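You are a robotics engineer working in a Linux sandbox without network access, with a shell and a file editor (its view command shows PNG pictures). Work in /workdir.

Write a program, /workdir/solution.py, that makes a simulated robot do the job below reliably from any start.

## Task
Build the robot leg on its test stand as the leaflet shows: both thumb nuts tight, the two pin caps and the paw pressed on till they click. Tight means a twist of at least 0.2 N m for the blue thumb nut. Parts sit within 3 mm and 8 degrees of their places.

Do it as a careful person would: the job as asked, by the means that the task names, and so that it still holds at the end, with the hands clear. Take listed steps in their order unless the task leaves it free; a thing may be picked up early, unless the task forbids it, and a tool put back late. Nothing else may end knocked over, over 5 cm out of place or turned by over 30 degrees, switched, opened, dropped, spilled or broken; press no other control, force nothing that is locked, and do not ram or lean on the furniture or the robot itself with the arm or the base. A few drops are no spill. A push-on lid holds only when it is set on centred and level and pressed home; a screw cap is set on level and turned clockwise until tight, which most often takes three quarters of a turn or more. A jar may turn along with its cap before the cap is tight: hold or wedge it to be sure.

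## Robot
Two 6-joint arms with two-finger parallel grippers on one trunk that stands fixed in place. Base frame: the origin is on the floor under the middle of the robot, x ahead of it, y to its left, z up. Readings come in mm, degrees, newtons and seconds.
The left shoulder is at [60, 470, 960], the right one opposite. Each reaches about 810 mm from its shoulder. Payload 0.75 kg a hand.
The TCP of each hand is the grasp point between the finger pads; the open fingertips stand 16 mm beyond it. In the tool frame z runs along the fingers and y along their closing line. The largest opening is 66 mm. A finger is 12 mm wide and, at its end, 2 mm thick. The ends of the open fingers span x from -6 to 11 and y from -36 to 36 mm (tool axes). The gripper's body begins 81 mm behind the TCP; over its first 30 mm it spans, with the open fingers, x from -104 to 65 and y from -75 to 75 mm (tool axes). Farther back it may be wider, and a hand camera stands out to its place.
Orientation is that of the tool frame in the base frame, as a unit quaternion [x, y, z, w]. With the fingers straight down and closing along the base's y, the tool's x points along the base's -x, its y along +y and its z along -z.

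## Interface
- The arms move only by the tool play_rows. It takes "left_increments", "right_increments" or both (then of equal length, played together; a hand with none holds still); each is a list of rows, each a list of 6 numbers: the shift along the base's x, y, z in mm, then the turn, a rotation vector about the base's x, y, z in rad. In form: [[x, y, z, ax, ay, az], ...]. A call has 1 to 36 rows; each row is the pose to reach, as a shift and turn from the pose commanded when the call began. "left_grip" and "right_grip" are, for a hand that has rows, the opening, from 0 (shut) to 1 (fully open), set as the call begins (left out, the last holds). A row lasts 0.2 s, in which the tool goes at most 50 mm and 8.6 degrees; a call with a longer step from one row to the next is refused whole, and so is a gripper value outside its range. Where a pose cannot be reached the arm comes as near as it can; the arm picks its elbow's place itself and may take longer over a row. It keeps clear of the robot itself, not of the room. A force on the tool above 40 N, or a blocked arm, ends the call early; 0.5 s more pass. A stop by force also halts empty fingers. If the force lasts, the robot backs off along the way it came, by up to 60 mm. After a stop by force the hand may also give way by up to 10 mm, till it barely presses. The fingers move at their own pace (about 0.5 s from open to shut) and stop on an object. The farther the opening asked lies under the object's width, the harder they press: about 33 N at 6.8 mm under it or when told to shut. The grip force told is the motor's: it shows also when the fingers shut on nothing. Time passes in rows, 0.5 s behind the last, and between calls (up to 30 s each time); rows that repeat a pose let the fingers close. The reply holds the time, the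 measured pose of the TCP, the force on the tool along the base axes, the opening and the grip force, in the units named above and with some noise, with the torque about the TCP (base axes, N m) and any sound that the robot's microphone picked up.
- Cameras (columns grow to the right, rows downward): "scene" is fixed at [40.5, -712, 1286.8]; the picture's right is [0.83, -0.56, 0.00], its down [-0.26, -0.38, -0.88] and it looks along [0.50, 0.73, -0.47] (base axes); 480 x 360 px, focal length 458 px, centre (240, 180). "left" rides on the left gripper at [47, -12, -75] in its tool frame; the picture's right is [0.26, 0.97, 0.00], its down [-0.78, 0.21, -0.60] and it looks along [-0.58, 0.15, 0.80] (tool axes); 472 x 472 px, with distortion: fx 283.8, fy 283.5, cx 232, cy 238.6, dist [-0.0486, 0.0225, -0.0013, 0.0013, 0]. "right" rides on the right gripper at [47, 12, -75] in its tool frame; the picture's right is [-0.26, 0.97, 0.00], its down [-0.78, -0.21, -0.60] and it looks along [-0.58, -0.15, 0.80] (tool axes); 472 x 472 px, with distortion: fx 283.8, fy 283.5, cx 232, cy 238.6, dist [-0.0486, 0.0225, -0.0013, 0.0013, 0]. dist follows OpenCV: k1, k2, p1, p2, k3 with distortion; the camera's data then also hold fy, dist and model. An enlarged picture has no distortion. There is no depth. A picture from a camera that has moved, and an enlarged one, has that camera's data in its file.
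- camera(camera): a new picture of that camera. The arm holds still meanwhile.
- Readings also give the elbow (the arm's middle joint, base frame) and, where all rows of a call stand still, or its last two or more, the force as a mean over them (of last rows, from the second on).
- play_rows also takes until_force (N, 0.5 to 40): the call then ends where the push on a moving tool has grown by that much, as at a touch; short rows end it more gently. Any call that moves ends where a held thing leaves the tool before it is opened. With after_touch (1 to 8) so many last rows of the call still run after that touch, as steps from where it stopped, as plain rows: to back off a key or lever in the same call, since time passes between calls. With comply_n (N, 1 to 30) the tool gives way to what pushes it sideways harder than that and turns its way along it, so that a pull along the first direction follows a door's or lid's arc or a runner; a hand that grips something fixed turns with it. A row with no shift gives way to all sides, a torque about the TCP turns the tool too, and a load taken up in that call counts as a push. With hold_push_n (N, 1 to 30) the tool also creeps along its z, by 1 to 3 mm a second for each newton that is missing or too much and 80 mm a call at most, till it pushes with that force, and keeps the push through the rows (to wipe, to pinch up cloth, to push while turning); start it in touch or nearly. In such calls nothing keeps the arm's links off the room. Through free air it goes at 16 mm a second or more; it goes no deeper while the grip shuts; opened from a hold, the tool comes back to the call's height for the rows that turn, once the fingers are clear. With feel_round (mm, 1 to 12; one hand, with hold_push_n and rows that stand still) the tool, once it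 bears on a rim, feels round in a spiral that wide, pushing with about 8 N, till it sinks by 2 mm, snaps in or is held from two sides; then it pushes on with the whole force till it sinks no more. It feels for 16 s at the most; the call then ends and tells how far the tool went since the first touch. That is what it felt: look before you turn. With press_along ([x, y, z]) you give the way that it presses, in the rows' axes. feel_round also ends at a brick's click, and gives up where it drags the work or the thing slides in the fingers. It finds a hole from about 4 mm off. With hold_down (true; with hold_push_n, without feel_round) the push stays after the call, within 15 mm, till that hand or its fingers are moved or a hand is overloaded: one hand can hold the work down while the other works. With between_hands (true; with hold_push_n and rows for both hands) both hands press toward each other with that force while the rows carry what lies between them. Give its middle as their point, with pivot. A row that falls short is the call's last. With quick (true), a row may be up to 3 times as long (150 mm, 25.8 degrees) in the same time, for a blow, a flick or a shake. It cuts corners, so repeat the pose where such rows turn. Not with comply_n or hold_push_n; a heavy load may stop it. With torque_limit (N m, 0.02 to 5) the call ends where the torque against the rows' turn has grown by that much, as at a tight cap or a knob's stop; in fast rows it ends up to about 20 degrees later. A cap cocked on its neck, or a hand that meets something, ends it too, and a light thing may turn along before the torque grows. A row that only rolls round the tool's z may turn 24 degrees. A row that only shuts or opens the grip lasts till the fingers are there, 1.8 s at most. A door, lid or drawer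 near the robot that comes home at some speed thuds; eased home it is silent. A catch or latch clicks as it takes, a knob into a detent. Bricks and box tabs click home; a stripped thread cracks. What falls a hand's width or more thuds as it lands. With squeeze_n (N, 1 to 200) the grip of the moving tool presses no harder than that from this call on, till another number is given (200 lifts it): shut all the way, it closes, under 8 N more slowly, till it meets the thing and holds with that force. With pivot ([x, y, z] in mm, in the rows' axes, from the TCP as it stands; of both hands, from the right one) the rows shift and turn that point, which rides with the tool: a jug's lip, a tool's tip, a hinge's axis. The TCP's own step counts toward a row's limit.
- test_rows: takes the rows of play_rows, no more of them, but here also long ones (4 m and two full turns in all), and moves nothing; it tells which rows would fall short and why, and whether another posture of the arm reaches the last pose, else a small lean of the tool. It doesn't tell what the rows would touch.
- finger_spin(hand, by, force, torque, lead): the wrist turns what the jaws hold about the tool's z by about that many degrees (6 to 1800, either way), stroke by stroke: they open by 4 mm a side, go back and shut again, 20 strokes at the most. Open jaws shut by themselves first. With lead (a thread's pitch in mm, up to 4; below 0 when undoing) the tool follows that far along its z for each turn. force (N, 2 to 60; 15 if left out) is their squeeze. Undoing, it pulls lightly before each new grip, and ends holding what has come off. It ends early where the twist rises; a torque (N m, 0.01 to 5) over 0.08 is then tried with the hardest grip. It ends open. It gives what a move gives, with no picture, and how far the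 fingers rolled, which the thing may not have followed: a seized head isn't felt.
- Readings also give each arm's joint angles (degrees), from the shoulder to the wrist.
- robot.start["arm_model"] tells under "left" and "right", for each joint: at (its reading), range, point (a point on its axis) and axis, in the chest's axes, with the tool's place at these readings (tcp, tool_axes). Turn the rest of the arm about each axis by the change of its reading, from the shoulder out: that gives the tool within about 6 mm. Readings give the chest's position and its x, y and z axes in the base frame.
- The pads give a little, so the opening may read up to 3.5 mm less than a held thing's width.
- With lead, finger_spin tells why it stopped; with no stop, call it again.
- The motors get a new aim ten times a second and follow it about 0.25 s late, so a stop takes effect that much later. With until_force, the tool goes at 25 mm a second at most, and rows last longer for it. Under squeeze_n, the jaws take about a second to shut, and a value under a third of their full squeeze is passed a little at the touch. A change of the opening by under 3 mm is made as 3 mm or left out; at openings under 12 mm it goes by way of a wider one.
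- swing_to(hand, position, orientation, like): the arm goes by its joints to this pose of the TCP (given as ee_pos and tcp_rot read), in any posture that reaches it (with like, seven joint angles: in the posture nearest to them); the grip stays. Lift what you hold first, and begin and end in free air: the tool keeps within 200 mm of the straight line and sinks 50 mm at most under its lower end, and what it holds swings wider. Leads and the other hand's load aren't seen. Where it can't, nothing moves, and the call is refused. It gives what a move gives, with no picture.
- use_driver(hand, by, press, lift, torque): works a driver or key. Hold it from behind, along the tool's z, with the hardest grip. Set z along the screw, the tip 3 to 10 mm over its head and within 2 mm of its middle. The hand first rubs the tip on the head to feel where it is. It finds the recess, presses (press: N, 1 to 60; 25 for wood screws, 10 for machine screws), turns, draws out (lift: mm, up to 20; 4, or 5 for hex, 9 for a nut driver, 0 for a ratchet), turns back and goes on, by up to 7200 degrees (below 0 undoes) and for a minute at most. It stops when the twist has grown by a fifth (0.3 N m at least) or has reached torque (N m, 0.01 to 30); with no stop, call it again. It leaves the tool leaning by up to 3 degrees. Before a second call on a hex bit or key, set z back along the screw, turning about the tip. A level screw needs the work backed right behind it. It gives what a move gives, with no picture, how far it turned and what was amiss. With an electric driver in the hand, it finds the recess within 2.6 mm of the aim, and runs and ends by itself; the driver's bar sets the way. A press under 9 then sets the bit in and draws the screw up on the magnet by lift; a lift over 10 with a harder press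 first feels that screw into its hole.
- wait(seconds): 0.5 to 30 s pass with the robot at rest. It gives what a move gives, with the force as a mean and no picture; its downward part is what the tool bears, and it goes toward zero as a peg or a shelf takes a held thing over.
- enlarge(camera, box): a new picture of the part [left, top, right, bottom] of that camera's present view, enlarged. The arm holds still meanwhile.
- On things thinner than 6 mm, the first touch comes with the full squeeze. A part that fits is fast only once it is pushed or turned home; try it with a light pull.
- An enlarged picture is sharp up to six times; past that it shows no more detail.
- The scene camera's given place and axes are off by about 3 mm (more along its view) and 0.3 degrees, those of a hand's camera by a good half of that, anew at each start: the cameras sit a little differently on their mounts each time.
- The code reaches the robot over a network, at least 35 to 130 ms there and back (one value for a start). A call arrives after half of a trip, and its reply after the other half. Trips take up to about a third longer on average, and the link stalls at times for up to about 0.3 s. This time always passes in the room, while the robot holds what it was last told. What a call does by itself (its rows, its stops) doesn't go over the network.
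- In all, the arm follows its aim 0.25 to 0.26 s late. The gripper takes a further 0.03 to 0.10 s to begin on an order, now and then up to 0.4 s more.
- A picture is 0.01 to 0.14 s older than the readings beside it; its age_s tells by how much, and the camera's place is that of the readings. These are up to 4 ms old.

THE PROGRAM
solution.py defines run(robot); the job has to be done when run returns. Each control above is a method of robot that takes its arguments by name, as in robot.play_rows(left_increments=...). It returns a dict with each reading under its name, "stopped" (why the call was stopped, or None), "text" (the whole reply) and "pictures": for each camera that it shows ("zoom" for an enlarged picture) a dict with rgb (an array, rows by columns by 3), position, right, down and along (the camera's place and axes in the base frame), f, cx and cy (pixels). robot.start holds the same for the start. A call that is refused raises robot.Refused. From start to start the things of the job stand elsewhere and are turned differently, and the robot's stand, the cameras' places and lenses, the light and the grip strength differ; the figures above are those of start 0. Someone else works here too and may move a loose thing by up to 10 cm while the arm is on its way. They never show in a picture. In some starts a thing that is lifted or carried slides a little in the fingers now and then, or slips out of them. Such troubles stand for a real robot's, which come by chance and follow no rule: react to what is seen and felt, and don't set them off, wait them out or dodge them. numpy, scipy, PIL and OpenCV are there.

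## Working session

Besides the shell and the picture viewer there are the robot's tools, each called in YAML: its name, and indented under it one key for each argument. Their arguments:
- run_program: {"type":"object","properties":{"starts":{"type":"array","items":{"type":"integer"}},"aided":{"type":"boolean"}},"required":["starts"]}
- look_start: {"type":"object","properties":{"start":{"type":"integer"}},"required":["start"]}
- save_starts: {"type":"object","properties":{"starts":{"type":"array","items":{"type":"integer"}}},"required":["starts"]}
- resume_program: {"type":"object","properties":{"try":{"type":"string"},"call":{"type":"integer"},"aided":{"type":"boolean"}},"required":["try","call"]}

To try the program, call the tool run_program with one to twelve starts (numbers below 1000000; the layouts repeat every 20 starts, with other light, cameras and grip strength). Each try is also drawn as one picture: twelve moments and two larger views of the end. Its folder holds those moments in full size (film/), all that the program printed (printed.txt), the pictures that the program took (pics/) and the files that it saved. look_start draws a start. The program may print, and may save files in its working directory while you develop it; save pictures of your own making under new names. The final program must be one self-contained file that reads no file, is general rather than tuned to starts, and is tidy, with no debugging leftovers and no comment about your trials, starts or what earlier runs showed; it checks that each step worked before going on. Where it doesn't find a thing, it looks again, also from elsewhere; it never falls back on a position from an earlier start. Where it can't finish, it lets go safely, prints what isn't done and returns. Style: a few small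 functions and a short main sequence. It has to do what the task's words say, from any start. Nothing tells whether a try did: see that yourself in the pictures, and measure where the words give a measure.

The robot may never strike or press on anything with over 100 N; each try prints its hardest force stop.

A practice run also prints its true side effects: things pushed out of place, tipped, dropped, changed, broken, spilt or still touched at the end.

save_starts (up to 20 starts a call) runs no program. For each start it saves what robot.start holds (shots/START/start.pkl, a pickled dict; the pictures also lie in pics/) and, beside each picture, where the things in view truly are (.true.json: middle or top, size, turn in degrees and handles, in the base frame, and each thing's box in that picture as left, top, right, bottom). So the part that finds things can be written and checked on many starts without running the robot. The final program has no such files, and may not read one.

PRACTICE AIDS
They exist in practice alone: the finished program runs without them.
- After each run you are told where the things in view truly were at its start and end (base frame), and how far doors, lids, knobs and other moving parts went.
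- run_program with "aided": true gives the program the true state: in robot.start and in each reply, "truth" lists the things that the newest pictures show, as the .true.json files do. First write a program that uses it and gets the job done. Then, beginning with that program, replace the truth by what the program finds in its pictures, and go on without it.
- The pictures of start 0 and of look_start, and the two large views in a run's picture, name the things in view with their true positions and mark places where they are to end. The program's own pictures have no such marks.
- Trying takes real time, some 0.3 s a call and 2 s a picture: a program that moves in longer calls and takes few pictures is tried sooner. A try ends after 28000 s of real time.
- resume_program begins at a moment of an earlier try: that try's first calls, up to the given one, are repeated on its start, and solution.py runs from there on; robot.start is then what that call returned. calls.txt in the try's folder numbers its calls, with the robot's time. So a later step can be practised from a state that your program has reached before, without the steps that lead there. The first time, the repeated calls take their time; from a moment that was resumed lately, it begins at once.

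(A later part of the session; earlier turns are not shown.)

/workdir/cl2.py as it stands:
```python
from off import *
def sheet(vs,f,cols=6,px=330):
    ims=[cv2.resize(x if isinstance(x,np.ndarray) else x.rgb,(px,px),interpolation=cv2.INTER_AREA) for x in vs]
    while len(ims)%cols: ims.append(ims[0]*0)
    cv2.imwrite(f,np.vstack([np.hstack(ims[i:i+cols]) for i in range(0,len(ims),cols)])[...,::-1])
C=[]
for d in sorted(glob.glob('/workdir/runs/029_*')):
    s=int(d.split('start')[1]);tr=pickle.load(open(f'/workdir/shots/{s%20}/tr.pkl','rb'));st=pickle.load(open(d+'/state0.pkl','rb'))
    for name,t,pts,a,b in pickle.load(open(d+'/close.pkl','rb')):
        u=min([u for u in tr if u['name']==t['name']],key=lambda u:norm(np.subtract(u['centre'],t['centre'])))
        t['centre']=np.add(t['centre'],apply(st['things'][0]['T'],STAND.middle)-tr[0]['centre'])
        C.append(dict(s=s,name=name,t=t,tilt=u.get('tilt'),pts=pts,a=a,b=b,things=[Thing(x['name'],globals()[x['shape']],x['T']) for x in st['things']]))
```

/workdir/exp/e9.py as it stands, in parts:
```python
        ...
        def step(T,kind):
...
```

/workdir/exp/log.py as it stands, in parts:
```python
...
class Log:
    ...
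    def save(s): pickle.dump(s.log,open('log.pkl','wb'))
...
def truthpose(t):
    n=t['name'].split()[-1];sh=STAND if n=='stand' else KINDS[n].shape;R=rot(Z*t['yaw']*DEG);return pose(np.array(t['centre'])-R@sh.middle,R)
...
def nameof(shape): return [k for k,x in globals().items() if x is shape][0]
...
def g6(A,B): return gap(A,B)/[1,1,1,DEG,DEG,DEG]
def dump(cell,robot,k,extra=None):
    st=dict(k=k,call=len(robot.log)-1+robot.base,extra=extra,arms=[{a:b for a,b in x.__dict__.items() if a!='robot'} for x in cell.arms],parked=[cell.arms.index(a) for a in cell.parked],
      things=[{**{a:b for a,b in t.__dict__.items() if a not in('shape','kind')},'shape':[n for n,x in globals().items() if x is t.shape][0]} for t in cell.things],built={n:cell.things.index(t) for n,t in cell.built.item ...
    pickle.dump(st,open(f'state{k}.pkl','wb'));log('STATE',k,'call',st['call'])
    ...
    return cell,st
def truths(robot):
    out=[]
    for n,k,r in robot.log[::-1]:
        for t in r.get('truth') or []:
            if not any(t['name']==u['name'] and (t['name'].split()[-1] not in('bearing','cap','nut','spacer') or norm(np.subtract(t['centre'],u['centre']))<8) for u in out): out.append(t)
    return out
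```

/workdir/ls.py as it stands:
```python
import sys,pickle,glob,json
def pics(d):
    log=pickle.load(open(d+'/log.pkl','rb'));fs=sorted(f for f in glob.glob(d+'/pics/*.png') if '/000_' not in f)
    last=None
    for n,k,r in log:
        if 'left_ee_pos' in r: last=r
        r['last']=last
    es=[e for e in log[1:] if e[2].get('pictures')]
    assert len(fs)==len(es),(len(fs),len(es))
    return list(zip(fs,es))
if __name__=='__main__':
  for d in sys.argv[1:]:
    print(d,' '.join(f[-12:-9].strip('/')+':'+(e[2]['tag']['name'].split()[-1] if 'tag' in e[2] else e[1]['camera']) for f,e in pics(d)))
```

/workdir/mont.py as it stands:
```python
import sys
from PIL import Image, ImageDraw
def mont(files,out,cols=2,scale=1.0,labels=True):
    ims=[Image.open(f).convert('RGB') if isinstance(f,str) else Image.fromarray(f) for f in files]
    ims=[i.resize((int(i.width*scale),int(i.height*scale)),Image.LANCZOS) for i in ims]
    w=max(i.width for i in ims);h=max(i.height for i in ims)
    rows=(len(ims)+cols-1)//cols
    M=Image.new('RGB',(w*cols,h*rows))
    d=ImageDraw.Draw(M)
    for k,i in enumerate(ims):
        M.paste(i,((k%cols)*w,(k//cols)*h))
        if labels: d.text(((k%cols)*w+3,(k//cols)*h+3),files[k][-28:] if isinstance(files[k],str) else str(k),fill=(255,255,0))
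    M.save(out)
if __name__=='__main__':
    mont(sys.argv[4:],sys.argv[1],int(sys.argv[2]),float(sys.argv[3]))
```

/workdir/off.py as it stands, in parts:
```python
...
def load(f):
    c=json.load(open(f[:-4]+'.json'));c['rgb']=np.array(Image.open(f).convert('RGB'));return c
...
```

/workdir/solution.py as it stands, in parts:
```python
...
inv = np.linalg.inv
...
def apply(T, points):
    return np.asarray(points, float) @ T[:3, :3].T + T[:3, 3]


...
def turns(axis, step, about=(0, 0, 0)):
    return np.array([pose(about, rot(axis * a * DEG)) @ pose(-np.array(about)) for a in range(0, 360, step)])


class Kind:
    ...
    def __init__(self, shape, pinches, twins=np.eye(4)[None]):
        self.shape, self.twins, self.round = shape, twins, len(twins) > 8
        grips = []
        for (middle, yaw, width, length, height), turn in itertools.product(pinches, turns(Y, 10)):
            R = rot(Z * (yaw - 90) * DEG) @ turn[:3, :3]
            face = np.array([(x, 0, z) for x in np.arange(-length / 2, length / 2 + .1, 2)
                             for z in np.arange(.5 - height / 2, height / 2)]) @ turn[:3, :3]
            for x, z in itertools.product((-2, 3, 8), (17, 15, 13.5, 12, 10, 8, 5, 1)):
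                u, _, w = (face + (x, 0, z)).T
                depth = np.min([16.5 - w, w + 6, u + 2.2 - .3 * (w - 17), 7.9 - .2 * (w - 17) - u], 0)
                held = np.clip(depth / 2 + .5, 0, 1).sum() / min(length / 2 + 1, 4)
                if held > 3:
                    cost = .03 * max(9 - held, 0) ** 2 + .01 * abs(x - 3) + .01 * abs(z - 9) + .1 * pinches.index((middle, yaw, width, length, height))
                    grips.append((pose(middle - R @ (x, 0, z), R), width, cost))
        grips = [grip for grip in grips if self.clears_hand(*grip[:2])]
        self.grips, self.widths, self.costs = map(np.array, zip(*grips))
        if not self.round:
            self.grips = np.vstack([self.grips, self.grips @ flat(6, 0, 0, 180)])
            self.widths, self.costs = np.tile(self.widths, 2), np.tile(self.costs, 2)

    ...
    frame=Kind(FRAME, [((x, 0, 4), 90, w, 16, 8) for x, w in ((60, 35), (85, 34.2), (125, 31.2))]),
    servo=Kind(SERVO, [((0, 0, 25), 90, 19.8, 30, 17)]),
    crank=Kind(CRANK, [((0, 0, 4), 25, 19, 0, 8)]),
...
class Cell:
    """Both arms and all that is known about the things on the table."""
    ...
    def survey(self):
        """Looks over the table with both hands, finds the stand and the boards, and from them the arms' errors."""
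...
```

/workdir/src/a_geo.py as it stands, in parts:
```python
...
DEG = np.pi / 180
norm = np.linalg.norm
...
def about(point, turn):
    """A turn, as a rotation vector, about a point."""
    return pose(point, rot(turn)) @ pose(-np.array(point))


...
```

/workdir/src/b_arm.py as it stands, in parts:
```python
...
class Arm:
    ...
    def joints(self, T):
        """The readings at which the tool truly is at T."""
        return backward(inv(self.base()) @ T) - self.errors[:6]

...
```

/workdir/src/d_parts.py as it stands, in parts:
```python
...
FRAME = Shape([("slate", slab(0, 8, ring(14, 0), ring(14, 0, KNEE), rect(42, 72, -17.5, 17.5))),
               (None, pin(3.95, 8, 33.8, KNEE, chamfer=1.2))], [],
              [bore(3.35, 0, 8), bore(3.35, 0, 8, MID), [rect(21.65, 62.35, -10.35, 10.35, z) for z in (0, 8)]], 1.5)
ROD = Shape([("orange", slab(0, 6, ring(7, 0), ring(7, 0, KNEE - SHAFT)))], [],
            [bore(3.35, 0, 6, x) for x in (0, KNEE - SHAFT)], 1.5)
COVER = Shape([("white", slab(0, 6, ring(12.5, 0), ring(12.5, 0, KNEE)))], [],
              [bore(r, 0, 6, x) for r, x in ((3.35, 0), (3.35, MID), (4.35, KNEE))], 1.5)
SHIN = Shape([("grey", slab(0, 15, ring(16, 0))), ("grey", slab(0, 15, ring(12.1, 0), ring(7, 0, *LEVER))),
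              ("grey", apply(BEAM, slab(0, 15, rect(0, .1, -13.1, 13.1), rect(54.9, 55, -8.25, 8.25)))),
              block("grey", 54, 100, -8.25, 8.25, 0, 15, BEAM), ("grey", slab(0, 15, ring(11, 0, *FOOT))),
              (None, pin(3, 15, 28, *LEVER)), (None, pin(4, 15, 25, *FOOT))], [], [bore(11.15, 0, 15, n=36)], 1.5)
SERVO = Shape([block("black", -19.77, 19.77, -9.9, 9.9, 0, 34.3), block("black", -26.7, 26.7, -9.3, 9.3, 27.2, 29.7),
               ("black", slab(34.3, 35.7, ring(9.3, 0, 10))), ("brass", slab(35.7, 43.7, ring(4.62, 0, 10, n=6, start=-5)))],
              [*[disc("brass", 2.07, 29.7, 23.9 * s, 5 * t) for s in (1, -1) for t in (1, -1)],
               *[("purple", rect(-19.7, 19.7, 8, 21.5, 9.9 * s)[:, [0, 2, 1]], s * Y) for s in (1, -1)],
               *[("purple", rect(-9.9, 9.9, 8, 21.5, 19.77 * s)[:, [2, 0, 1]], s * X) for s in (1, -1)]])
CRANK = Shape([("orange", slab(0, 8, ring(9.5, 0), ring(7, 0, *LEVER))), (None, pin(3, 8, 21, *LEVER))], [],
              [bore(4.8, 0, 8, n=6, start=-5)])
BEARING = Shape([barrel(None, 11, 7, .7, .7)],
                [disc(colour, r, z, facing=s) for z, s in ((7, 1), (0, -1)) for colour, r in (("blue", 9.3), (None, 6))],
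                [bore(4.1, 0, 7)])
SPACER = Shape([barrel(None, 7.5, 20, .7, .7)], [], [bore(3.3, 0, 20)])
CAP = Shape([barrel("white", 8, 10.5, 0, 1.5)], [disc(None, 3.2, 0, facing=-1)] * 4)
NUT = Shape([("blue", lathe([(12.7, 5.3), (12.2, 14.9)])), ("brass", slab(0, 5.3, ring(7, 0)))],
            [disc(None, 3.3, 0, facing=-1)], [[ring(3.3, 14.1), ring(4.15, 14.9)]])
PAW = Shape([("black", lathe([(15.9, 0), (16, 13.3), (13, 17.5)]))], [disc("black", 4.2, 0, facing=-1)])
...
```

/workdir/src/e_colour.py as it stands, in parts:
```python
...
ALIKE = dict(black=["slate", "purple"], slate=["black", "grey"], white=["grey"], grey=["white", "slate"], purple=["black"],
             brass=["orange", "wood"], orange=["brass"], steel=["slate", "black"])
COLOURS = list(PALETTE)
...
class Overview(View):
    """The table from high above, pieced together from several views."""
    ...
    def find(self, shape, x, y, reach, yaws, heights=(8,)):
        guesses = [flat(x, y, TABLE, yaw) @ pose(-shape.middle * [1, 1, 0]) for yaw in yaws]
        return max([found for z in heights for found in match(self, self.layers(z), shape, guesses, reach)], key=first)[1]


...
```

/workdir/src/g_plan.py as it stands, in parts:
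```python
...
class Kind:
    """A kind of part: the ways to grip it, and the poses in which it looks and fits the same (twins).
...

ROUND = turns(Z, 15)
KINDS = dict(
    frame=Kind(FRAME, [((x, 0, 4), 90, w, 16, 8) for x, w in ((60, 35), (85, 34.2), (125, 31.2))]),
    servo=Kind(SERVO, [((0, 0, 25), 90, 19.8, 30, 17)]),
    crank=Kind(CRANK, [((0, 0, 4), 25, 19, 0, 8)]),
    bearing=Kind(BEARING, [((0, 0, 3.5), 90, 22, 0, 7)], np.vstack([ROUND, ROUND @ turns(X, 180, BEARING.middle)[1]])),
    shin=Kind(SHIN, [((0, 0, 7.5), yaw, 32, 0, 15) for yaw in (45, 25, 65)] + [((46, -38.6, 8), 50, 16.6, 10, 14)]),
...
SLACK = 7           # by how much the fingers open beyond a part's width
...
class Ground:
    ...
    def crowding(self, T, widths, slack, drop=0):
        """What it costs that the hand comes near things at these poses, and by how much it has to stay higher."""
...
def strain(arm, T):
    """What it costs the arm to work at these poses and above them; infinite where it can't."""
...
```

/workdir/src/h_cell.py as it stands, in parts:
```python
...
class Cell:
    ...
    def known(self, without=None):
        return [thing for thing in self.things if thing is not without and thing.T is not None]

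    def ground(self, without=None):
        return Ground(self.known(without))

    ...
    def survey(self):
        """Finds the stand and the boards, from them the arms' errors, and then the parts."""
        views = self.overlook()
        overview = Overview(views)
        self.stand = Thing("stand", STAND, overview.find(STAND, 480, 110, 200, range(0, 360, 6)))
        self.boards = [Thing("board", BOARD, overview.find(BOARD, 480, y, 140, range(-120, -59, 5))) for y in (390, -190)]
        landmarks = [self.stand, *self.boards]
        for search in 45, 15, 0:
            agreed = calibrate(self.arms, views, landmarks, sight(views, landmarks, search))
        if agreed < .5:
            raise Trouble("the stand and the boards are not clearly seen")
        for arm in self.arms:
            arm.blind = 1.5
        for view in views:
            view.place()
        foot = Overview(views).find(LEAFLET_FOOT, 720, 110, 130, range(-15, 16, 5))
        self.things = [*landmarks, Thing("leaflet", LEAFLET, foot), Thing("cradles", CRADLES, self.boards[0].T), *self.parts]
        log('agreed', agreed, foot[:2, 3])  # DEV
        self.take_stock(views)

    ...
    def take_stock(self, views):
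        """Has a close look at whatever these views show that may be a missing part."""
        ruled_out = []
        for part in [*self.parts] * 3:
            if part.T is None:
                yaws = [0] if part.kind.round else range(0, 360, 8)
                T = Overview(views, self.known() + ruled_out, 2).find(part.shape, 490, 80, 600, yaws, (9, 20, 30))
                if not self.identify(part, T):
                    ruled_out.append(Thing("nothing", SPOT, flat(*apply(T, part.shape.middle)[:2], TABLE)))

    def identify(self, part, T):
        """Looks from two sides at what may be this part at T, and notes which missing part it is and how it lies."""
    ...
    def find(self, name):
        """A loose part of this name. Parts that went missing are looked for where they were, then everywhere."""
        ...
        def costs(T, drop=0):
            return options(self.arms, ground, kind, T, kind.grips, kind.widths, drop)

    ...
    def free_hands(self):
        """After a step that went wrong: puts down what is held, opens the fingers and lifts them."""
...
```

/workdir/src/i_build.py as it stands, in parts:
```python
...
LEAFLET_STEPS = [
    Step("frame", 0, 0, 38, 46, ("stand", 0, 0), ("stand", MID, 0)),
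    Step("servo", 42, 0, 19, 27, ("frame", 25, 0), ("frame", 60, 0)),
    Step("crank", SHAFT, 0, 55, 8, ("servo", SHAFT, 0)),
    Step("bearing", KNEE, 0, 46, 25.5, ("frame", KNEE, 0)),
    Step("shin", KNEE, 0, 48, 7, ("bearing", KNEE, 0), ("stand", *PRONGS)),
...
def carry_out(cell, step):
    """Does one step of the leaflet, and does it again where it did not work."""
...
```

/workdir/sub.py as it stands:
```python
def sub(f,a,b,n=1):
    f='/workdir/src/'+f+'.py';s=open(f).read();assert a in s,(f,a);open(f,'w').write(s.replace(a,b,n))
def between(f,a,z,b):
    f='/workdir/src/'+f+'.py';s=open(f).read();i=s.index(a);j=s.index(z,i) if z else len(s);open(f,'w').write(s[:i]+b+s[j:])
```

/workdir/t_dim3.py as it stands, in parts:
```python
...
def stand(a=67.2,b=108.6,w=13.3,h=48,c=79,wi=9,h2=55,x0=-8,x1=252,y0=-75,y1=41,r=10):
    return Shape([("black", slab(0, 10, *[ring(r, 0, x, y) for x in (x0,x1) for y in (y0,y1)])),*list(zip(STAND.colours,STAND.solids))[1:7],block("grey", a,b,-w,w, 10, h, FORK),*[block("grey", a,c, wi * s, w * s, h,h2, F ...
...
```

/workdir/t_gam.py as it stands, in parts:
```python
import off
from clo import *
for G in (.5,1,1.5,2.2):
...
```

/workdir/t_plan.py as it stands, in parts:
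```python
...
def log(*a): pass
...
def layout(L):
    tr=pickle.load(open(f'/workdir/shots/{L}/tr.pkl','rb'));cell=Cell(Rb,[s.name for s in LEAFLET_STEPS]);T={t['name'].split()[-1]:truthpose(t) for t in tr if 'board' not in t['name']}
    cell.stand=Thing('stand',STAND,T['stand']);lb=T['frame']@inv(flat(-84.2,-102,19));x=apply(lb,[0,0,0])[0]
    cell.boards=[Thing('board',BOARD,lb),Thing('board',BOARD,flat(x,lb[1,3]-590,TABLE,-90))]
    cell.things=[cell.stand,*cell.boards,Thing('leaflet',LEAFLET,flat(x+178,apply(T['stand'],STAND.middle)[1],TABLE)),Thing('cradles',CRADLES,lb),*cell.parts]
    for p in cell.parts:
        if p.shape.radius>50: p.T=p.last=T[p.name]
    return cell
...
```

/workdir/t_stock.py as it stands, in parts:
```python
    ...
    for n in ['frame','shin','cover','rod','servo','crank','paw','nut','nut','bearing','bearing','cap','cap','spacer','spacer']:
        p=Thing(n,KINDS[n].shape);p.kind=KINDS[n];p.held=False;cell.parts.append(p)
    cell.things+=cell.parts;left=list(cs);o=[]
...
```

```bash
cd /workdir && echo "def log(*a): pass" >> off.py; export OMP_NUM_THREADS=1; python t_plan.py 0 2 4 6 8 10 12 14 16 18 > p0.txt 2>&1 & python t_plan.py 1 3 5 7 9 11 13 15 17 19 > p1.txt 2>&1; wait; sort -n p0.txt p1.txt | tail -22 | sed 's/[a-z]\{3\}\([0-9]\)/\1/g'; cat src/*.py | wc -l
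```

```text
0 0.1 2.1 1.0 0.5 0.1 1.9 0.1 0.6 0.3 0.4 0.2 1.2 0.2/80 0.0/180 0.0
1 0.0 1.8 0.4 0.7 0.3 2.1 0.1 0.3 0.4 0.2 0.2 1.0 0.0/180 0.0/180 0.4
2 0.0 1.8 0.4 0.7 0.1 2.0 0.1 0.3 0.4 0.2 0.2 1.0 0.0/180 0.0/180 0.2
3 0.0 1.7 0.4 0.5 0.1 1.9 0.1 0.4 0.3 0.2 0.2 1.0 0.1/130 0.0/180 0.0
4 0.0 1.8 0.4 0.7 0.4 2.2 0.1 0.3 0.6 0.2 0.2 1.1 0.0/180 0.0/180 0.0
5 0.0 1.8 0.4 0.7 0.7 2.1 0.1 0.3 0.6 0.2 0.2 1.1 0.0/180 0.0/180 0.1
6 0.0 1.9 0.6 0.5 0.1 1.9 0.1 0.6 0.3 0.4 0.2 1.1 0.2/100 0.0/180 0.0
7 0.0 1.7 0.4 0.5 0.1 1.9 0.1 0.3 0.3 0.2 0.2 1.1 0.0/180 0.0/180 0.0
8 0.0 1.9 0.6 0.5 0.1 1.9 0.2 0.6 0.3 0.3 0.2 1.1 0.1/110 0.0/180 0.0
9 0.0 1.8 0.4 0.7 0.2 2.1 0.1 0.3 0.4 0.2 0.2 1.0 0.0/180 0.0/180 0.2
10 0.0 1.8 0.4 0.5 0.1 1.9 0.1 0.3 0.3 0.2 0.2 1.0 0.0/180 0.0/180 0.1
11 0.0 1.7 0.4 0.5 0.1 1.9 0.1 0.3 0.4 0.2 0.2 1.1 0.0/180 0.0/180 0.1
12 0.0 1.8 0.4 0.7 0.1 2.0 0.1 0.3 0.4 0.2 0.2 1.0 0.0/180 0.0/180 0.2
13 1.0* serinf 1.2 0.7 0.3 2.1 0.5* 1.3 0.6 1.6 0.4 2.1* 1.0/30 0.2/90 0.0
14 0.1 1.9 0.6 0.9 0.4* 2.3 0.3 0.4 0.7 0.2 0.3 1.5 0.0/180 0.1/120 0.0
15 0.0 1.7 0.4 0.7 0.4 2.1 0.1 0.3 0.5 0.2 0.2 1.1 0.0/180 0.0/180 0.1
16 0.1 2.2 0.8 0.5 0.1 1.9 0.3 0.6 0.4 0.4 0.2 1.3 0.2/100 0.0/170 0.0
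17 0.0 1.8 0.4 0.5 0.1 1.9 0.1 0.3 0.3 0.2 0.2 1.0 0.0/180 0.0/180 0.2
18 0.0 1.8 0.4 0.7 0.2 2.1 0.1 0.3 0.5 0.2 0.2 1.0 0.0/180 0.0/180 0.9
19 0.1 2.0 0.6 0.5 0.1 1.9 0.2 0.6 0.3 0.3 0.2 1.2 0.1/100 0.0/180 0.0
1600
```

```bash
cd /workdir && python - <<'E'
from t_plan import *
cell=layout(13);s=LEAFLET_STEPS[1];fr=[p for p in cell.parts if p.name=='frame'][0];fr.T=cell.stand.T@LEAFLET_STEPS[0].place
goal=cell.stand.T@s.place;k=KINDS['servo'];tools=goal@k.grips;print(goal[:3,3])
for a in cell.arms:
    c=strain(a,tools);cr,ri=cell.ground().crowding(tools,k.widths,SLACK,99);ok=np.isfinite(c)
    tilt=np.arccos(-tools[:,2,2])/DEG
    for t in np.unique(tilt[ok].round()):
        m=np.flatnonzero(ok&(tilt.round()==t));j=m[(ri[m]+k.costs[m]*2).argmin()];print(a.side,t,c[j].round(2),ri[j].round(1),k.costs[j].round(2),a.joints(tools[j]).round(),tools[j,:3,0])
print([round(norm(goal[:2,3]-a.shoulder[:2,3])) for a in cell.arms])
E
```

```text
[626.79  35.   759.  ]
[714, 759]
```

```bash
cd /workdir && python - <<'E'
from sub import *
sub('g_plan','for (middle, yaw, width, length, height), turn in itertools.product(pinches, turns(Y, 10)):','for (rank, (middle, yaw, width, length, height)), turn in itertools.product(enumerate(pinches), turns(Y, 10)):')
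sub('g_plan','.1 * pinches.index((middle, yaw, width, length, height))','.1 * rank + 2 * (width < 10)')
sub('g_plan','''[((0, 0, 25), 90, 19.8, 30, 17)]),''','''[((0, 0, 25), 90, 19.8, 30, 17), ((0, 0, 12), 0, 39.5, 18, 22),
                       *[((10, 0, 39.7), yaw, 8, 4.6, 8) for yaw in (25, 85, 145)]]),''')
s=open('exp/log.py').read();i=s.index('def dump(');j=s.index('def truths(')
s=s[:i]+'''class PK(pickle.Pickler):
    def persistent_id(s,o):
        if isinstance(o,Shape): return ('S',nameof(o))
        if isinstance(o,Kind): return ('K',[k for k in KINDS if KINDS[k] is o][0])
        if isinstance(o,Log): return ('R',0)
        if isinstance(o,dict) and 'pictures' in o: return ('D',pickle.dumps({k:v for k,v in o.items() if k!='pictures'}))
        if isinstance(o,type) and o.__name__ in('Cell','Arm','Part','Thing'): return ('C',o.__name__)
def dump(cell,robot,k):
    call=len(robot.log)-1+robot.base;PK(open(f'state{k}.pkl','wb')).dump((cell,k,call));log('STATE',k,'call',call,'t',round(time.time()-T0),'cpu',round(time.process_time()))
def restore(robot,f):
    u=pickle.Unpickler(open(f,'rb'));u.persistent_load=lambda p:{'S':lambda:globals()[p[1]],'C':lambda:globals()[p[1]],'K':lambda:KINDS[p[1]],'R':lambda:robot,'D':lambda:pickle.loads(p[1])}[p[0]]()
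    cell,k,robot.base=u.load();return cell,k
T0=time.time();ROBOT=[None]
def true_offset(cell,part,step):
    tr=truths(ROBOT[0]);st=[t for t in tr if 'stand' in t['name']];ps=[t for t in tr if t['name'].split()[-1]==part.name]
    if not st or not ps: return ''
    S=truthpose(st[0]);o=[apply(inv(S),t['centre'])-apply(step.place,part.shape.middle) for t in ps];return min(o,key=norm).round().astype(int)
'''+s[j:]
open('exp/log.py','w').write(s)
open('exp/full.py','w').write('''
RESUME=None;UPTO=15
def run(robot):
    robot=ROBOT[0]=Log(robot);cv2.setNumThreads(1);k=0;cell=None
    try:
        if RESUME: cell,k=restore(robot,RESUME)
        else: cell=Cell(robot,[s.name for s in LEAFLET_STEPS]);cell.survey()
        for k in range(k,UPTO):
            dump(cell,robot,k);carry_out(cell,LEAFLET_STEPS[k])
        dump(cell,robot,UPTO);log('DONE')
    except (Trouble,robot.Refused) as e: log('GIVE UP',k,e);print('GIVE UP',k,e)
    except Exception:
        import traceback;log('CRASH',traceback.format_exc()[-700:]);print('CRASH')
    try: cell.free_hands()
    except Exception as e: log('END',e)
    robot.save()
''')
E
export OMP_NUM_THREADS=1; python t_plan.py 13 | sed 's/[a-z]\{3\}\([0-9]\)/\1/g'; ./mk full; python -m pyflakes solution.py 2>&1 | head
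```

```text
13 1.0* 2.8 1.2 0.7 0.3 2.1 0.5* 1.3 0.6 1.6 0.4 2.1* 1.0/30 0.2/90 0.0
python3.13: No module named pyflakes
```

run_program:
  starts: [41,47]
  aided: true

```text
start 41: the program ran to its end; ended at 1112 s after 426 calls; force stops 0; side effects: none; picture: runs/030_start41/film.png
truly, at the start (base frame, mm): leg test stand middle [477.0, 41.0, 782.0], turned -1.0 degrees; dark thigh frame middle [348.0, 420.0, 776.0], turned -94.0 degrees; purple knee servo middle [385.0, -98.0, 773.0], turned -143.0 degrees; orange crank middle [475.0, -144.0, 761.0], turned -58.0 degrees; small knee bearing middle [491.0, -213.0, 754.0], turned 115.0 degrees; small knee bearing middle [304.0, -62.0, 743.0], turned 165.0 degrees; pale shin middle [537.0, 403.0, 765.0], turned -54.0 degrees; orange link rod middle [406.0, 415.0, 762.0], turned -94.0 degrees; aluminium spacer middle [318.0, -249.0, 761.0], turned -108.0 degrees; aluminium spacer middle [470.0, -96.0, 761.0], turned 89.0 degrees; white thigh cover middle [462.0, 411.0, 762.0], turned -94.0 degrees; white pin cap middle [357.0, -172.0, 756.0], turned 108.0 degrees; white pin cap middle [319.0, -285.0, 756.0], turned -19.0 degrees; blue thumb nut middle [610.0, -64.0, 747.0], turned -162.0 degrees; blue thumb nut middle [562.0, -189.0, 758.0], turned -102.0 degrees; black rubber paw middle [495.0, -290.0, 760.0], turned 139.0 degrees
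truly, at the end (base frame, mm): leg test stand middle [477.0, 41.0, 782.0], turned -1.0 degrees; dark thigh frame middle [438.0, 59.0, 795.0], turned -1.0 degrees; purple knee servo middle [397.0, 60.0, 781.0], turned -1.0 degrees; orange crank middle [402.0, 71.0, 805.0], turned -1.0 degrees; small knee bearing middle [522.0, 58.0, 800.0], turned 150.0 degrees; pale shin middle [556.0, 35.0, 802.0], turned -2.0 degrees; orange link rod middle [406.0, 415.0, 762.0], turned -94.0 degrees; aluminium spacer middle [318.0, -249.0, 761.0], turned -108.0 degrees; aluminium spacer middle [557.0, -121.0, 761.0], turned 85.0 degrees; white thigh cover middle [462.0, 411.0, 762.0], turned -94.0 degrees; white pin cap middle [357.0, -172.0, 756.0], turned 108.0 degrees; white pin cap middle [319.0, -285.0, 756.0], turned -19.0 degrees; blue thumb nut middle [610.0, -64.0, 747.0], turned -162.0 degrees; blue thumb nut middle [562.0, -189.0, 758.0], turned -102.0 degrees; black rubber paw middle [495.0, -290.0, 760.0], turned 139.0 degrees; leg frame board middle [450.0, 412.0, 753.0], turned -94.0 degrees
Trying again: no way to grip the rod.
Trying again: no way to grip the rod.
Trying again: no way to grip the rod.
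Trying again: no way to grip the rod.
Trying again: no way to grip the rod.
Trying again: no way to grip the rod.
GIVE UP 6 the rod could not be fitted

start 47: the program ran to its end; ended at 1045 s after 388 calls; force stops 0; side effects: none; picture: runs/030_start47/film.png
truly, at the start (base frame, mm): leg test stand middle [391.0, 108.0, 782.0], turned -86.0 degrees; dark thigh frame middle [303.0, 396.0, 776.0], turned -90.0 degrees; purple knee servo middle [384.0, -127.0, 773.0], turned -29.0 degrees; orange crank middle [314.0, -86.0, 761.0], turned 137.0 degrees; small knee bearing middle [268.0, 11.0, 743.0], turned -171.0 degrees; small knee bearing middle [368.0, -196.0, 754.0], turned -126.0 degrees; pale shin middle [493.0, 393.0, 765.0], turned -50.0 degrees; orange link rod middle [361.0, 395.0, 762.0], turned -90.0 degrees; aluminium spacer middle [279.0, -256.0, 761.0], turned -25.0 degrees; aluminium spacer middle [261.0, -25.0, 750.0], turned -109.0 degrees; white thigh cover middle [417.0, 396.0, 762.0], turned -90.0 degrees; white pin cap middle [443.0, -128.0, 756.0], turned 104.0 degrees; white pin cap middle [348.0, -309.0, 756.0], turned -106.0 degrees; blue thumb nut middle [501.0, -107.0, 758.0], turned -102.0 degrees; blue thumb nut middle [477.0, -302.0, 758.0], turned -90.0 degrees; black rubber paw middle [275.0, -301.0, 760.0], turned 73.0 degrees
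truly, at the end (base frame, mm): leg test stand middle [391.0, 108.0, 782.0], turned -86.0 degrees; dark thigh frame middle [405.0, 148.0, 795.0], turned -85.0 degrees; purple knee servo middle [402.0, 189.0, 781.0], turned -85.0 degrees; orange crank middle [413.0, 184.0, 805.0], turned -86.0 degrees; small knee bearing middle [412.0, 65.0, 800.0], turned -26.0 degrees; pale shin middle [394.0, 29.0, 802.0], turned -86.0 degrees; orange link rod middle [361.0, 395.0, 762.0], turned -90.0 degrees; aluminium spacer middle [279.0, -256.0, 761.0], turned -25.0 degrees; aluminium spacer middle [261.0, -25.0, 750.0], turned -109.0 degrees; white thigh cover middle [417.0, 396.0, 762.0], turned -90.0 degrees; white pin cap middle [443.0, -128.0, 756.0], turned 104.0 degrees; white pin cap middle [348.0, -309.0, 756.0], turned -106.0 degrees; blue thumb nut middle [501.0, -107.0, 758.0], turned -102.0 degrees; blue thumb nut middle [477.0, -302.0, 758.0], turned -90.0 degrees; black rubber paw middle [275.0, -301.0, 760.0], turned 73.0 degrees; leg frame board middle [405.0, 395.0, 753.0], turned -90.0 degrees
Trying again: no way to grip the rod.
Trying again: no way to grip the rod.
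Trying again: no way to grip the rod.
Trying again: no way to grip the rod.
Trying again: no way to grip the rod.
Trying again: no way to grip the rod.
GIVE UP 6 the rod could not be fitted
```

```bash
cd /workdir && cat > sq <<'E'
#!/bin/sh
sed 's/  */ /g; s/\[ /[/g; s/ \]/]/g; s/ None//g; s/\([0-9]\)\.0\b/\1/g; s/\([0-9]\)\.\([] ]\)/\1\2/g; s/\b0\././g' | cut -c1-${1:-150}
E
chmod +x sq; grep -E "identify|STATE|inspect|poke|TROUBLE|NOT|in hand|stand " runs/030_start41/out.txt | ./sq 130 | head -70
```

```text
#1 identify frame .59 [349.1 422.5 775.5] 0
#2 identify cover .74 [462.6 414.4 761.8] 0
#3 identify shin .6 [537.7 405.9 764.4] 0
#4 identify rod .86 [406.8 417.8 761.7] 180
#5 identify servo .48 [385.7 -96.2 772.7] 0
#6 identify crank .77 [476.4 -141.7 761.6] 0
#7 identify paw .65 [496.6 -288 760.8] 0
#8 identify nut .57 [563.5 -186.6 758.9] 0
#9 identify nut .64 [611.1 -61.4 747.7] 0
#10 identify cap .68 [358.1 -170.2 757.3] 0
#11 identify cap .68 [320.5 -283.5 757.2] 0
#12 identify bearing .69 [492.2 -210.9 754.7] 180
#13 identify bearing .65 [305.2 -60.1 743.8] 0
#14 identify spacer .18 [476.5 -129.1 765.2] 131
#15 identify spacer .65 [319.6 -246.9 761.5] 0
#16 identify spacer .14 [781.1 -468.3 753.8] 61
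STATE 0 call 166 t 366 cpu 164
#18 in hand frame .73 /.59 454 [-.1 -.2 .3 -0 0 -.2] 33.9
#19 in hand frame .53 /.59 454 [.1 0 0 -.1 0 0] 33.9
#20 measure stand .67 229 [-.3 -.3 .3 0 0 0]
#21 measure stand .67 175 [-0 -.4 .1 0 0 -0]
#22 in hand frame .55 /.59 454 [0 -0 -.1 -.1 .1 -0] 33.9
#23 measure stand .69 253 [-.1 -.2 .3 0 0 -0]
#24 measure stand .67 156 [.2 -.2 .1 0 -0 -0]
 stand .6 789 [.2 -.3 0]
#25 inspect frame .65 /.59 [-.3 .1 .1 -.3 .3 .1] [-.3 -0 .1] TRUE [-1 0 0]
STATE 1 call 227 t 432 cpu 171
#27 in hand servo .68 /.48 144 [.5 .1 .5 -.1 -.1 -.1] 7
#28 in hand servo .65 /.48 144 [-.2 -0 .2 -.1 0 -0] 7
 stand .39 873 [-.5 0 -.1]
#31 inspect servo .4 /.48 [.1 -.2 .1 .1 .3 .1] [.6 -.1 .9] TRUE [0 1 0]
STATE 2 call 265 t 479 cpu 175
#33 in hand crank .64 /.77 244 [.5 -.2 .3 -.4 .4 .5] 17.8
#34 in hand crank .63 /.77 241 [-2.2 -0 -1.1 1.2 -2.6 -2.7] 17.8
 stand .53 588 [.3 -.1 .1]
#36 inspect crank .65 /.77 [-.2 -.8 -.1] [.2 -0 -.1] TRUE [0 -1 0]
STATE 3 call 298 t 509 cpu 178
#38 in hand bearing .64 /.69 305 [.3 -.1 .1 0 .3 .1] 20.6
#39 in hand bearing .69 /.69 305 [-.1 0 0 .1 .2 .3] 20.6
 stand .59 755 [-.1 .1 0]
#41 inspect frame .57 /.59 [.2 .1 -.1 .2 .1 -.4] [-.3 .1 -0] TRUE [0 0 0]
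 stand .51 585 [-.2 .5 -.1]
#42 inspect bearing .57 /.69 [.8 .1 -.5] [0 -.7 -.1] TRUE [1 0 0]
STATE 4 call 340 t 553 cpu 185
#44 in hand shin .48 /.60 260 [-.9 .1 .3 -.2 .1 -.3] 30.4
#45 in hand shin .5 /.60 260 [.1 -0 0 0 .1 .1] 30.4
#47 measure stand .26 8 [-.1 0 -0 0 0 0]
 stand .51 837 [.2 -.6 .1]
#48 inspect frame .54 /.59 [-.3 -.4 -0 -.3 .3 -.4] [-.3 .2 .4] TRUE [-1 0 0]
 stand .55 631 [.3 1 -.1]
#49 inspect shin .54 /.60 [-.4 1 -.3 -.8 .6 -.3] [-0 0 -.4] TRUE [0 1 0]
STATE 5 call 380 t 590 cpu 192
#51 in hand bearing .58 /.65 317 [.4 0 .3 -.2 -.1 -.2] 21
#52 in hand bearing .6 /.65 317 [-0 0 0 -.1 -.1 -.2] 21
 stand .56 743 [-.3 -.9 .1]
#54 inspect frame .58 /.59 [-.3 -.4 -0 -.3 .1 -.4] [-.4 .2 .2] TRUE [-1 0 0]
 stand .55 484 [-.3 .5 -0]
#55 inspect bearing .57 /.65 [.1 .5 -.3] [0 -.6 .2] TRUE [0 1 0]
STATE 6 call 423 t 634 cpu 199
TROUBLE no way to grip the rod
TROUBLE no way to grip the rod
TROUBLE no way to grip the rod
TROUBLE no way to grip the rod
TROUBLE no way to grip the rod
TROUBLE no way to grip the rod
```

```bash
cd /workdir && python - <<'E'
from sub import *
between('g_plan','ROUND = turns','SLACK =','''def either_side(shape, twins=np.eye(4)[None]):
    return np.vstack([twins, twins @ about(shape.middle, X * np.pi)])


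ROUND = turns(Z, 15)
KINDS = dict(
    frame=Kind(FRAME, [((x, 0, 4), 90, w, 16, 8) for x, w in ((60, 35), (85, 34.2), (125, 31.2))]),
    servo=Kind(SERVO, [((0, 0, 25), 90, 19.8, 30, 17), ((0, 0, 12), 0, 39.5, 18, 22),
                       *[((10, 0, 39.7), yaw, 8, 4.6, 8) for yaw in (25, 85, 145)]]),
    crank=Kind(CRANK, [((0, 0, 4), 25, 19, 0, 8)]),
    bearing=Kind(BEARING, [((0, 0, 3.5), 90, 22, 0, 7)], either_side(BEARING, ROUND)),
    shin=Kind(SHIN, [((0, 0, 7.5), yaw, 32, 0, 15) for yaw in (45, 25, 65)] + [((46, -38.6, 8), 50, 16.6, 10, 14)]),
    rod=Kind(ROD, [((x, 0, 3), 90, 14, 16, 6) for x in (57.5, 37.5, 77.5)], either_side(ROD, turns(Z, 180, ROD.middle))),
    cap=Kind(CAP, [((0, 0, 5), 90, 16, 0, 9)], ROUND),
    spacer=Kind(SPACER, [((0, 0, z), 90, 15.1, 0, 12) for z in (14, 6)], either_side(SPACER, ROUND)),
    cover=Kind(COVER, [((x, 0, 3), 90, 25, 16, 6) for x in (60, 83, 120)], either_side(COVER)),
    nut=Kind(NUT, [((0, 0, 10), 90, 25.8, 0, 9)], ROUND),
    paw=Kind(PAW, [((0, 0, 7), 90, 32, 0, 13)], ROUND))

''')
sub('g_plan','2 * (width < 10)','3 * (width < 10)')
sub('e_colour','''shape, guesses, reach)], key=first)[1]''','''shape, guesses, reach)], key=first)''')
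s=open('src/h_cell.py').read().replace('range(0, 360, 6))','range(0, 360, 6))[1]').replace('range(-120, -59, 5))','range(-120, -59, 5))[1]').replace('range(-15, 16, 5))','range(-15, 16, 5))[1]');open('src/h_cell.py','w').write(s)
sub('h_cell','''                T = Overview(views, self.known() + ruled_out, 2).find(part.shape, 490, 80, 600, yaws, (9, 20, 30))
                if not self.identify(part, T):''','''                area, T = Overview(views, self.known() + ruled_out, 2).find(part.shape, 490, 80, 600, yaws, (9, 20, 30))
                log('area', part.name, round(area))  # DEV
                if area > 5 and not self.identify(part, T):''')
s=open('t_stock.py').read().replace("def log(*a): pass","import off\noff.log=lambda *a:o.append(f'{a[2]}:')").replace("p.held=False;","");open('t_stock.py','w').write(s)
E
python t_stock.py | sed 's/array//g; s/: /:/g'
```

```text
51 28 2465:fr4 2292:sh8 2329:co4 517:ro4 478:se5 293:cr1 733:pa6 314:nu4 172:nu1 96:be5 57:be3 181:ca3 117:ca5 123:sp5 120:sp3 LEFT []
52 27 2257:fr2 2234:sh1 2571:co3 525:ro3 575:se1 266:cr1 646:pa4 317:nu1 244:nu3 92:be1 45:Xbearing[ 748 -490] 183:ca1 168:ca2 115:sp3 93:sp4 12:be1 LEFT []
53 26 2610:fr2 2323:sh6 2748:co4 594:ro3 578:se2 384:cr1 706:pa2 400:nu2 396:nu2 103:be1 84:be2 137:ca1 135:ca1 129:sp2 125:sp2 LEFT []
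54 27 2416:fr4 2326:sh8 2769:co2 487:ro2 588:se3 376:cr2 730:pa5 363:nu4 126:nu3 113:be1 74:be3 161:ca3 145:ca4 139:sp2 105:sp4 LEFT []
57 30 2566:fr4 2363:sh2 2417:co4 625:ro5 628:se1 269:Xcrank[428 -44] 665:pa2 240:nu2 208:nu2 101:be3 73:be4 160:ca3 107:ca3 113:sp1 107:sp3 0:0:LEFT [('crank', ([ 487., -107.]))]
59 25 2240:fr2 2279:sh2 2567:co2 444:ro3 409:se4 357:cr1 723:pa2 303:nu3 259:nu3 86:be1 77:be2 166:ca1 81:ca3 117:sp2 104:sp2 LEFT []
```

```bash
cd /workdir && python - <<'E'
from sub import *
sub('e_colour','steel=["slate", "black"])','blue=["slate"], steel=["slate", "black"])')
E
./mk full
cat > rep <<'E'
#!/bin/sh
# rep RUN : one-line digest per start
for d in runs/$1_*; do echo "== $d $(grep -c STATE $d/out.txt) $(grep STATE $d/out.txt | tail -1)"; grep -E "^STATE|TROUBLE|NOT|STOP|GIVE|CRASH|END|DONE|poke|twist|heard" $d/out.txt | awk '/^STATE/{s=$2;next}{print s":"$0}' | ./sq ${2:-110}; done
E
chmod +x rep
```

```text
(no output)
```

run_program:
  starts: [61,67,70,75,78]
  aided: true

```text
start 61: the program ran to its end; ended at 2166 s after 875 calls; force stops 0; side effects: none; picture: runs/031_start61/film.png
truly, at the start (base frame, mm): leg test stand middle [477.0, 41.0, 782.0], turned -1.0 degrees; dark thigh frame middle [348.0, 420.0, 776.0], turned -94.0 degrees; purple knee servo middle [385.0, -98.0, 773.0], turned -143.0 degrees; orange crank middle [475.0, -144.0, 761.0], turned -58.0 degrees; small knee bearing middle [491.0, -213.0, 754.0], turned 115.0 degrees; small knee bearing middle [304.0, -62.0, 743.0], turned 165.0 degrees; pale shin middle [537.0, 403.0, 765.0], turned -54.0 degrees; orange link rod middle [406.0, 415.0, 762.0], turned -94.0 degrees; aluminium spacer middle [318.0, -249.0, 761.0], turned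 -108.0 degrees; aluminium spacer middle [470.0, -96.0, 761.0], turned 89.0 degrees; white thigh cover middle [462.0, 411.0, 762.0], turned -94.0 degrees; white pin cap middle [357.0, -172.0, 756.0], turned 108.0 degrees; white pin cap middle [319.0, -285.0, 756.0], turned -19.0 degrees; blue thumb nut middle [610.0, -64.0, 747.0], turned -162.0 degrees; blue thumb nut middle [562.0, -189.0, 758.0], turned -102.0 degrees; black rubber paw middle [495.0, -290.0, 760.0], turned 139.0 degrees
truly, at the end (base frame, mm): leg test stand middle [477.0, 41.0, 782.0], turned -1.0 degrees; dark thigh frame middle [438.0, 59.0, 795.0], turned -1.0 degrees; purple knee servo middle [397.0, 60.0, 781.0], turned 0.0 degrees; orange crank middle [401.0, 71.0, 805.0], turned 5.0 degrees; small knee bearing middle [522.0, 57.0, 800.0], turned -174.0 degrees; pale shin middle [556.0, 34.0, 802.0], turned -2.0 degrees; orange link rod middle [466.0, 80.0, 814.0], turned -1.0 degrees; aluminium spacer middle [319.0, -251.0, 761.0], turned -108.0 degrees; aluminium spacer middle [470.0, -97.0, 761.0], turned 89.0 degrees; white thigh cover middle [462.0, 411.0, 762.0], turned -94.0 degrees; white pin cap middle [357.0, -174.0, 756.0], turned 108.0 degrees; white pin cap middle [320.0, -287.0, 756.0], turned -19.0 degrees; blue thumb nut middle [610.0, -64.0, 747.0], turned -162.0 degrees; blue thumb nut middle [563.0, -190.0, 758.0], turned -101.0 degrees; black rubber paw middle [496.0, -291.0, 760.0], turned 140.0 degrees; leg frame board middle [450.0, 412.0, 753.0], turned -94.0 degrees
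Trying again: the fingers missed the bearing.
Trying again: no rod is to be seen.
Trying again: no rod is to be seen.
GIVE UP 6 the rod could not be fitted

start 67: the program ran to its end; ended at 2588 s after 999 calls; force stops 0; side effects: none; picture: runs/031_start67/film.png
truly, at the start (base frame, mm): leg test stand middle [391.0, 108.0, 782.0], turned -86.0 degrees; dark thigh frame middle [303.0, 396.0, 776.0], turned -90.0 degrees; purple knee servo middle [384.0, -127.0, 773.0], turned -29.0 degrees; orange crank middle [314.0, -86.0, 761.0], turned 137.0 degrees; small knee bearing middle [268.0, 11.0, 743.0], turned -171.0 degrees; small knee bearing middle [368.0, -196.0, 754.0], turned -126.0 degrees; pale shin middle [493.0, 393.0, 765.0], turned -50.0 degrees; orange link rod middle [361.0, 395.0, 762.0], turned -90.0 degrees; aluminium spacer middle [279.0, -256.0, 761.0], turned -25.0 degrees; aluminium spacer middle [261.0, -25.0, 750.0], turned -109.0 degrees; white thigh cover middle [417.0, 396.0, 762.0], turned -90.0 degrees; white pin cap middle [443.0, -128.0, 756.0], turned 104.0 degrees; white pin cap middle [348.0, -309.0, 756.0], turned -106.0 degrees; blue thumb nut middle [501.0, -107.0, 758.0], turned -102.0 degrees; blue thumb nut middle [477.0, -303.0, 758.0], turned -90.0 degrees; black rubber paw middle [275.0, -301.0, 760.0], turned 73.0 degrees
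truly, at the end (base frame, mm): leg test stand middle [392.0, 109.0, 782.0], turned -86.0 degrees; dark thigh frame middle [406.0, 149.0, 795.0], turned -86.0 degrees; purple knee servo middle [403.0, 191.0, 781.0], turned -86.0 degrees; orange crank middle [414.0, 187.0, 805.0], turned -85.0 degrees; small knee bearing middle [411.0, 66.0, 789.0], turned 156.0 degrees; pale shin middle [393.0, 30.0, 802.0], turned -85.0 degrees; orange link rod middle [432.0, 137.0, 806.0], turned 94.0 degrees; aluminium spacer middle [400.0, 232.0, 796.0], turned -127.0 degrees; white thigh cover middle [405.0, 149.0, 809.0], turned -86.0 degrees; white pin cap middle [428.0, 195.0, 815.0], turned -10.0 degrees; white pin cap middle [435.0, 79.0, 815.0], turned -175.0 degrees; blue thumb nut middle [407.0, 126.0, 819.0], turned 130.0 degrees; blue thumb nut middle [399.0, 232.0, 819.0], turned -96.0 degrees; black rubber paw middle [353.0, -16.0, 812.0], turned 139.0 degrees; leg frame board middle [405.0, 395.0, 753.0], turned -90.0 degrees

start 70: the program ran to its end; ended at 3186 s after 1226 calls; force stops 0; side effects: none; picture: runs/031_start70/film.png
truly, at the start (base frame, mm): leg test stand middle [395.0, 67.0, 782.0], turned -19.0 degrees; dark thigh frame middle [349.0, 331.0, 776.0], turned -87.0 degrees; purple knee servo middle [373.0, -251.0, 773.0], turned 39.0 degrees; orange crank middle [428.0, -169.0, 761.0], turned 34.0 degrees; small knee bearing middle [322.0, -89.0, 743.0], turned -21.0 degrees; small knee bearing middle [291.0, -177.0, 743.0], turned -170.0 degrees; pale shin middle [538.0, 338.0, 765.0], turned -47.0 degrees; orange link rod middle [407.0, 333.0, 762.0], turned -87.0 degrees; aluminium spacer middle [498.0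, -265.0, 761.0], turned 23.0 degrees; aluminium spacer middle [501.0, -223.0, 761.0], turned -90.0 degrees; white thigh cover middle [463.0, 337.0, 762.0], turned -87.0 degrees; white pin cap middle [498.0, -146.0, 756.0], turned 126.0 degrees; white pin cap middle [545.0, -381.0, 745.0], turned 164.0 degrees; blue thumb nut middle [534.0, -102.0, 747.0], turned -51.0 degrees; blue thumb nut middle [639.0, -247.0, 747.0], turned 34.0 degrees; black rubber paw middle [364.0, -328.0, 760.0], turned 121.0 degrees
truly, at the end (base frame, mm): leg test stand middle [393.0, 67.0, 782.0], turned -19.0 degrees; dark thigh frame middle [362.0, 96.0, 795.0], turned -19.0 degrees; purple knee servo middle [323.0, 109.0, 781.0], turned -19.0 degrees; orange crank middle [332.0, 118.0, 805.0], turned -20.0 degrees; small knee bearing middle [442.0, 69.0, 800.0], turned -50.0 degrees; small knee bearing middle [442.0, 69.0, 789.0], turned 70.0 degrees; pale shin middle [467.0, 37.0, 802.0], turned -20.0 degrees; orange link rod middle [385.0, 116.0, 806.0], turned -19.0 degrees; aluminium spacer middle [384.0, 88.0, 796.0], turned -159.0 degrees; aluminium spacer middle [283.0, 122.0, 796.0], turned 111.0 degrees; white thigh cover middle [362.0, 96.0, 809.0], turned -19.0 degrees; white pin cap middle [440.0, 97.0, 815.0], turned -113.0 degrees; white pin cap middle [330.0, 134.0, 815.0], turned -24.0 degrees; blue thumb nut middle [283.0, 122.0, 819.0], turned -83.0 degrees; blue thumb nut middle [384.0, 88.0, 819.0], turned -64.0 degrees; black rubber paw middle [492.0, -18.0, 812.0], turned -68.0 degrees
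Trying again: the bearing is no longer where it was.
Trying again: the bearing is no longer where it was.
Trying again: the left arm stopped: stopped in row 9 (left hand): the held thing left the tool; the commanded pose is now the measured one.

start 75: the program ran to its end; ended at 2724 s after 1100 calls; force stops 0; side effects: none; picture: runs/031_start75/film.png
truly, at the start (base frame, mm): leg test stand middle [489.0, 105.0, 782.0], turned -90.0 degrees; dark thigh frame middle [355.0, 418.0, 776.0], turned -91.0 degrees; purple knee servo middle [481.0, -168.0, 773.0], turned 32.0 degrees; orange crank middle [337.0, -154.0, 761.0], turned -160.0 degrees; small knee bearing middle [457.0, -222.0, 754.0], turned -167.0 degrees; small knee bearing middle [426.0, -102.0, 754.0], turned 67.0 degrees; pale shin middle [545.0, 411.0, 765.0], turned -51.0 degrees; orange link rod middle [413.0, 416.0, 762.0], turned -91.0 degrees; aluminium spacer middle [326.0, -106.0, 761.0], turned -174.0 degrees; aluminium spacer middle [374.0, -43.0, 750.0], turned -115.0 degrees; white thigh cover middle [469.0, 415.0, 762.0], turned -91.0 degrees; white pin cap middle [329.0, -5.0, 745.0], turned 179.0 degrees; white pin cap middle [317.0, -288.0, 756.0], turned 78.0 degrees; blue thumb nut middle [535.0, -89.0, 758.0], turned -65.0 degrees; blue thumb nut middle [617.0, -237.0, 747.0], turned 106.0 degrees; black rubber paw middle [438.0, -303.0, 760.0], turned -67.0 degrees
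truly, at the end (base frame, mm): leg test stand middle [489.0, 106.0, 782.0], turned -90.0 degrees; dark thigh frame middle [505.0, 145.0, 795.0], turned -90.0 degrees; purple knee servo middle [505.0, 186.0, 781.0], turned -90.0 degrees; pale shin middle [484.0, 27.0, 802.0], turned -88.0 degrees; orange link rod middle [530.0, 132.0, 806.0], turned 90.0 degrees; aluminium spacer middle [505.0, 121.0, 796.0], turned -96.0 degrees; white thigh cover middle [505.0, 145.0, 809.0], turned -90.0 degrees; white pin cap middle [530.0, 75.0, 815.0], turned -97.0 degrees; white pin cap middle [530.0, 189.0, 815.0], turned 146.0 degrees; blue thumb nut middle [506.0, 121.0, 819.0], turned -31.0 degrees; blue thumb nut middle [505.0, 228.0, 819.0], turned 42.0 degrees; black rubber paw middle [443.0, -16.0, 812.0], turned 128.0 degrees; leg frame board middle [457.0, 415.0, 753.0], turned -91.0 degrees
Trying again: the shin is not clearly seen in the fingers.

start 78: the program ran to its end; ended at 2828 s after 1130 calls; force stops 0; side effects: none; picture: runs/031_start78/film.png
truly, at the start (base frame, mm): leg test stand middle [519.0, 81.0, 782.0], turned -16.0 degrees; dark thigh frame middle [402.0, 378.0, 776.0], turned -98.0 degrees; purple knee servo middle [372.0, -147.0, 773.0], turned 41.0 degrees; orange crank middle [432.0, -236.0, 761.0], turned 1.0 degrees; small knee bearing middle [479.0, -170.0, 754.0], turned 17.0 degrees; small knee bearing middle [564.0, -130.0, 754.0], turned 87.0 degrees; pale shin middle [589.0, 349.0, 765.0], turned -58.0 degrees; orange link rod middle [459.0, 369.0, 762.0], turned -98.0 degrees; aluminium spacer middle [511.0, -117.0, 761.0], turned -108.0 degrees; aluminium spacer middle [348.0, -52.0, 750.0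], turned -59.0 degrees; white thigh cover middle [515.0, 362.0, 762.0], turned -98.0 degrees; white pin cap middle [374.0, -197.0, 756.0], turned -167.0 degrees; white pin cap middle [467.0, -343.0, 756.0], turned 173.0 degrees; blue thumb nut middle [611.0, -169.0, 758.0], turned 161.0 degrees; blue thumb nut middle [639.0, -255.0, 758.0], turned -130.0 degrees; black rubber paw middle [392.0, -318.0, 760.0], turned -29.0 degrees
truly, at the end (base frame, mm): leg test stand middle [519.0, 82.0, 782.0], turned -16.0 degrees; dark thigh frame middle [486.0, 109.0, 795.0], turned -15.0 degrees; purple knee servo middle [446.0, 120.0, 781.0], turned -15.0 degrees; orange crank middle [454.0, 129.0, 805.0], turned -17.0 degrees; pale shin middle [594.0, 56.0, 802.0], turned -16.0 degrees; orange link rod middle [507.0, 129.0, 806.0], turned 165.0 degrees; aluminium spacer middle [508.0, 102.0, 796.0], turned 168.0 degrees; aluminium spacer middle [406.0, 131.0, 796.0], turned 8.0 degrees; white thigh cover middle [486.0, 108.0, 809.0], turned -15.0 degrees; white pin cap middle [563.0, 114.0, 815.0], turned -147.0 degrees; white pin cap middle [451.0, 145.0, 815.0], turned 90.0 degrees; blue thumb nut middle [406.0, 131.0, 819.0], turned 148.0 degrees; blue thumb nut middle [509.0, 102.0, 819.0], turned -93.0 degrees; black rubber paw middle [624.0, 4.0, 812.0], turned -141.0 degrees; leg frame board middle [503.0, 363.0, 753.0], turned -98.0 degrees
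```

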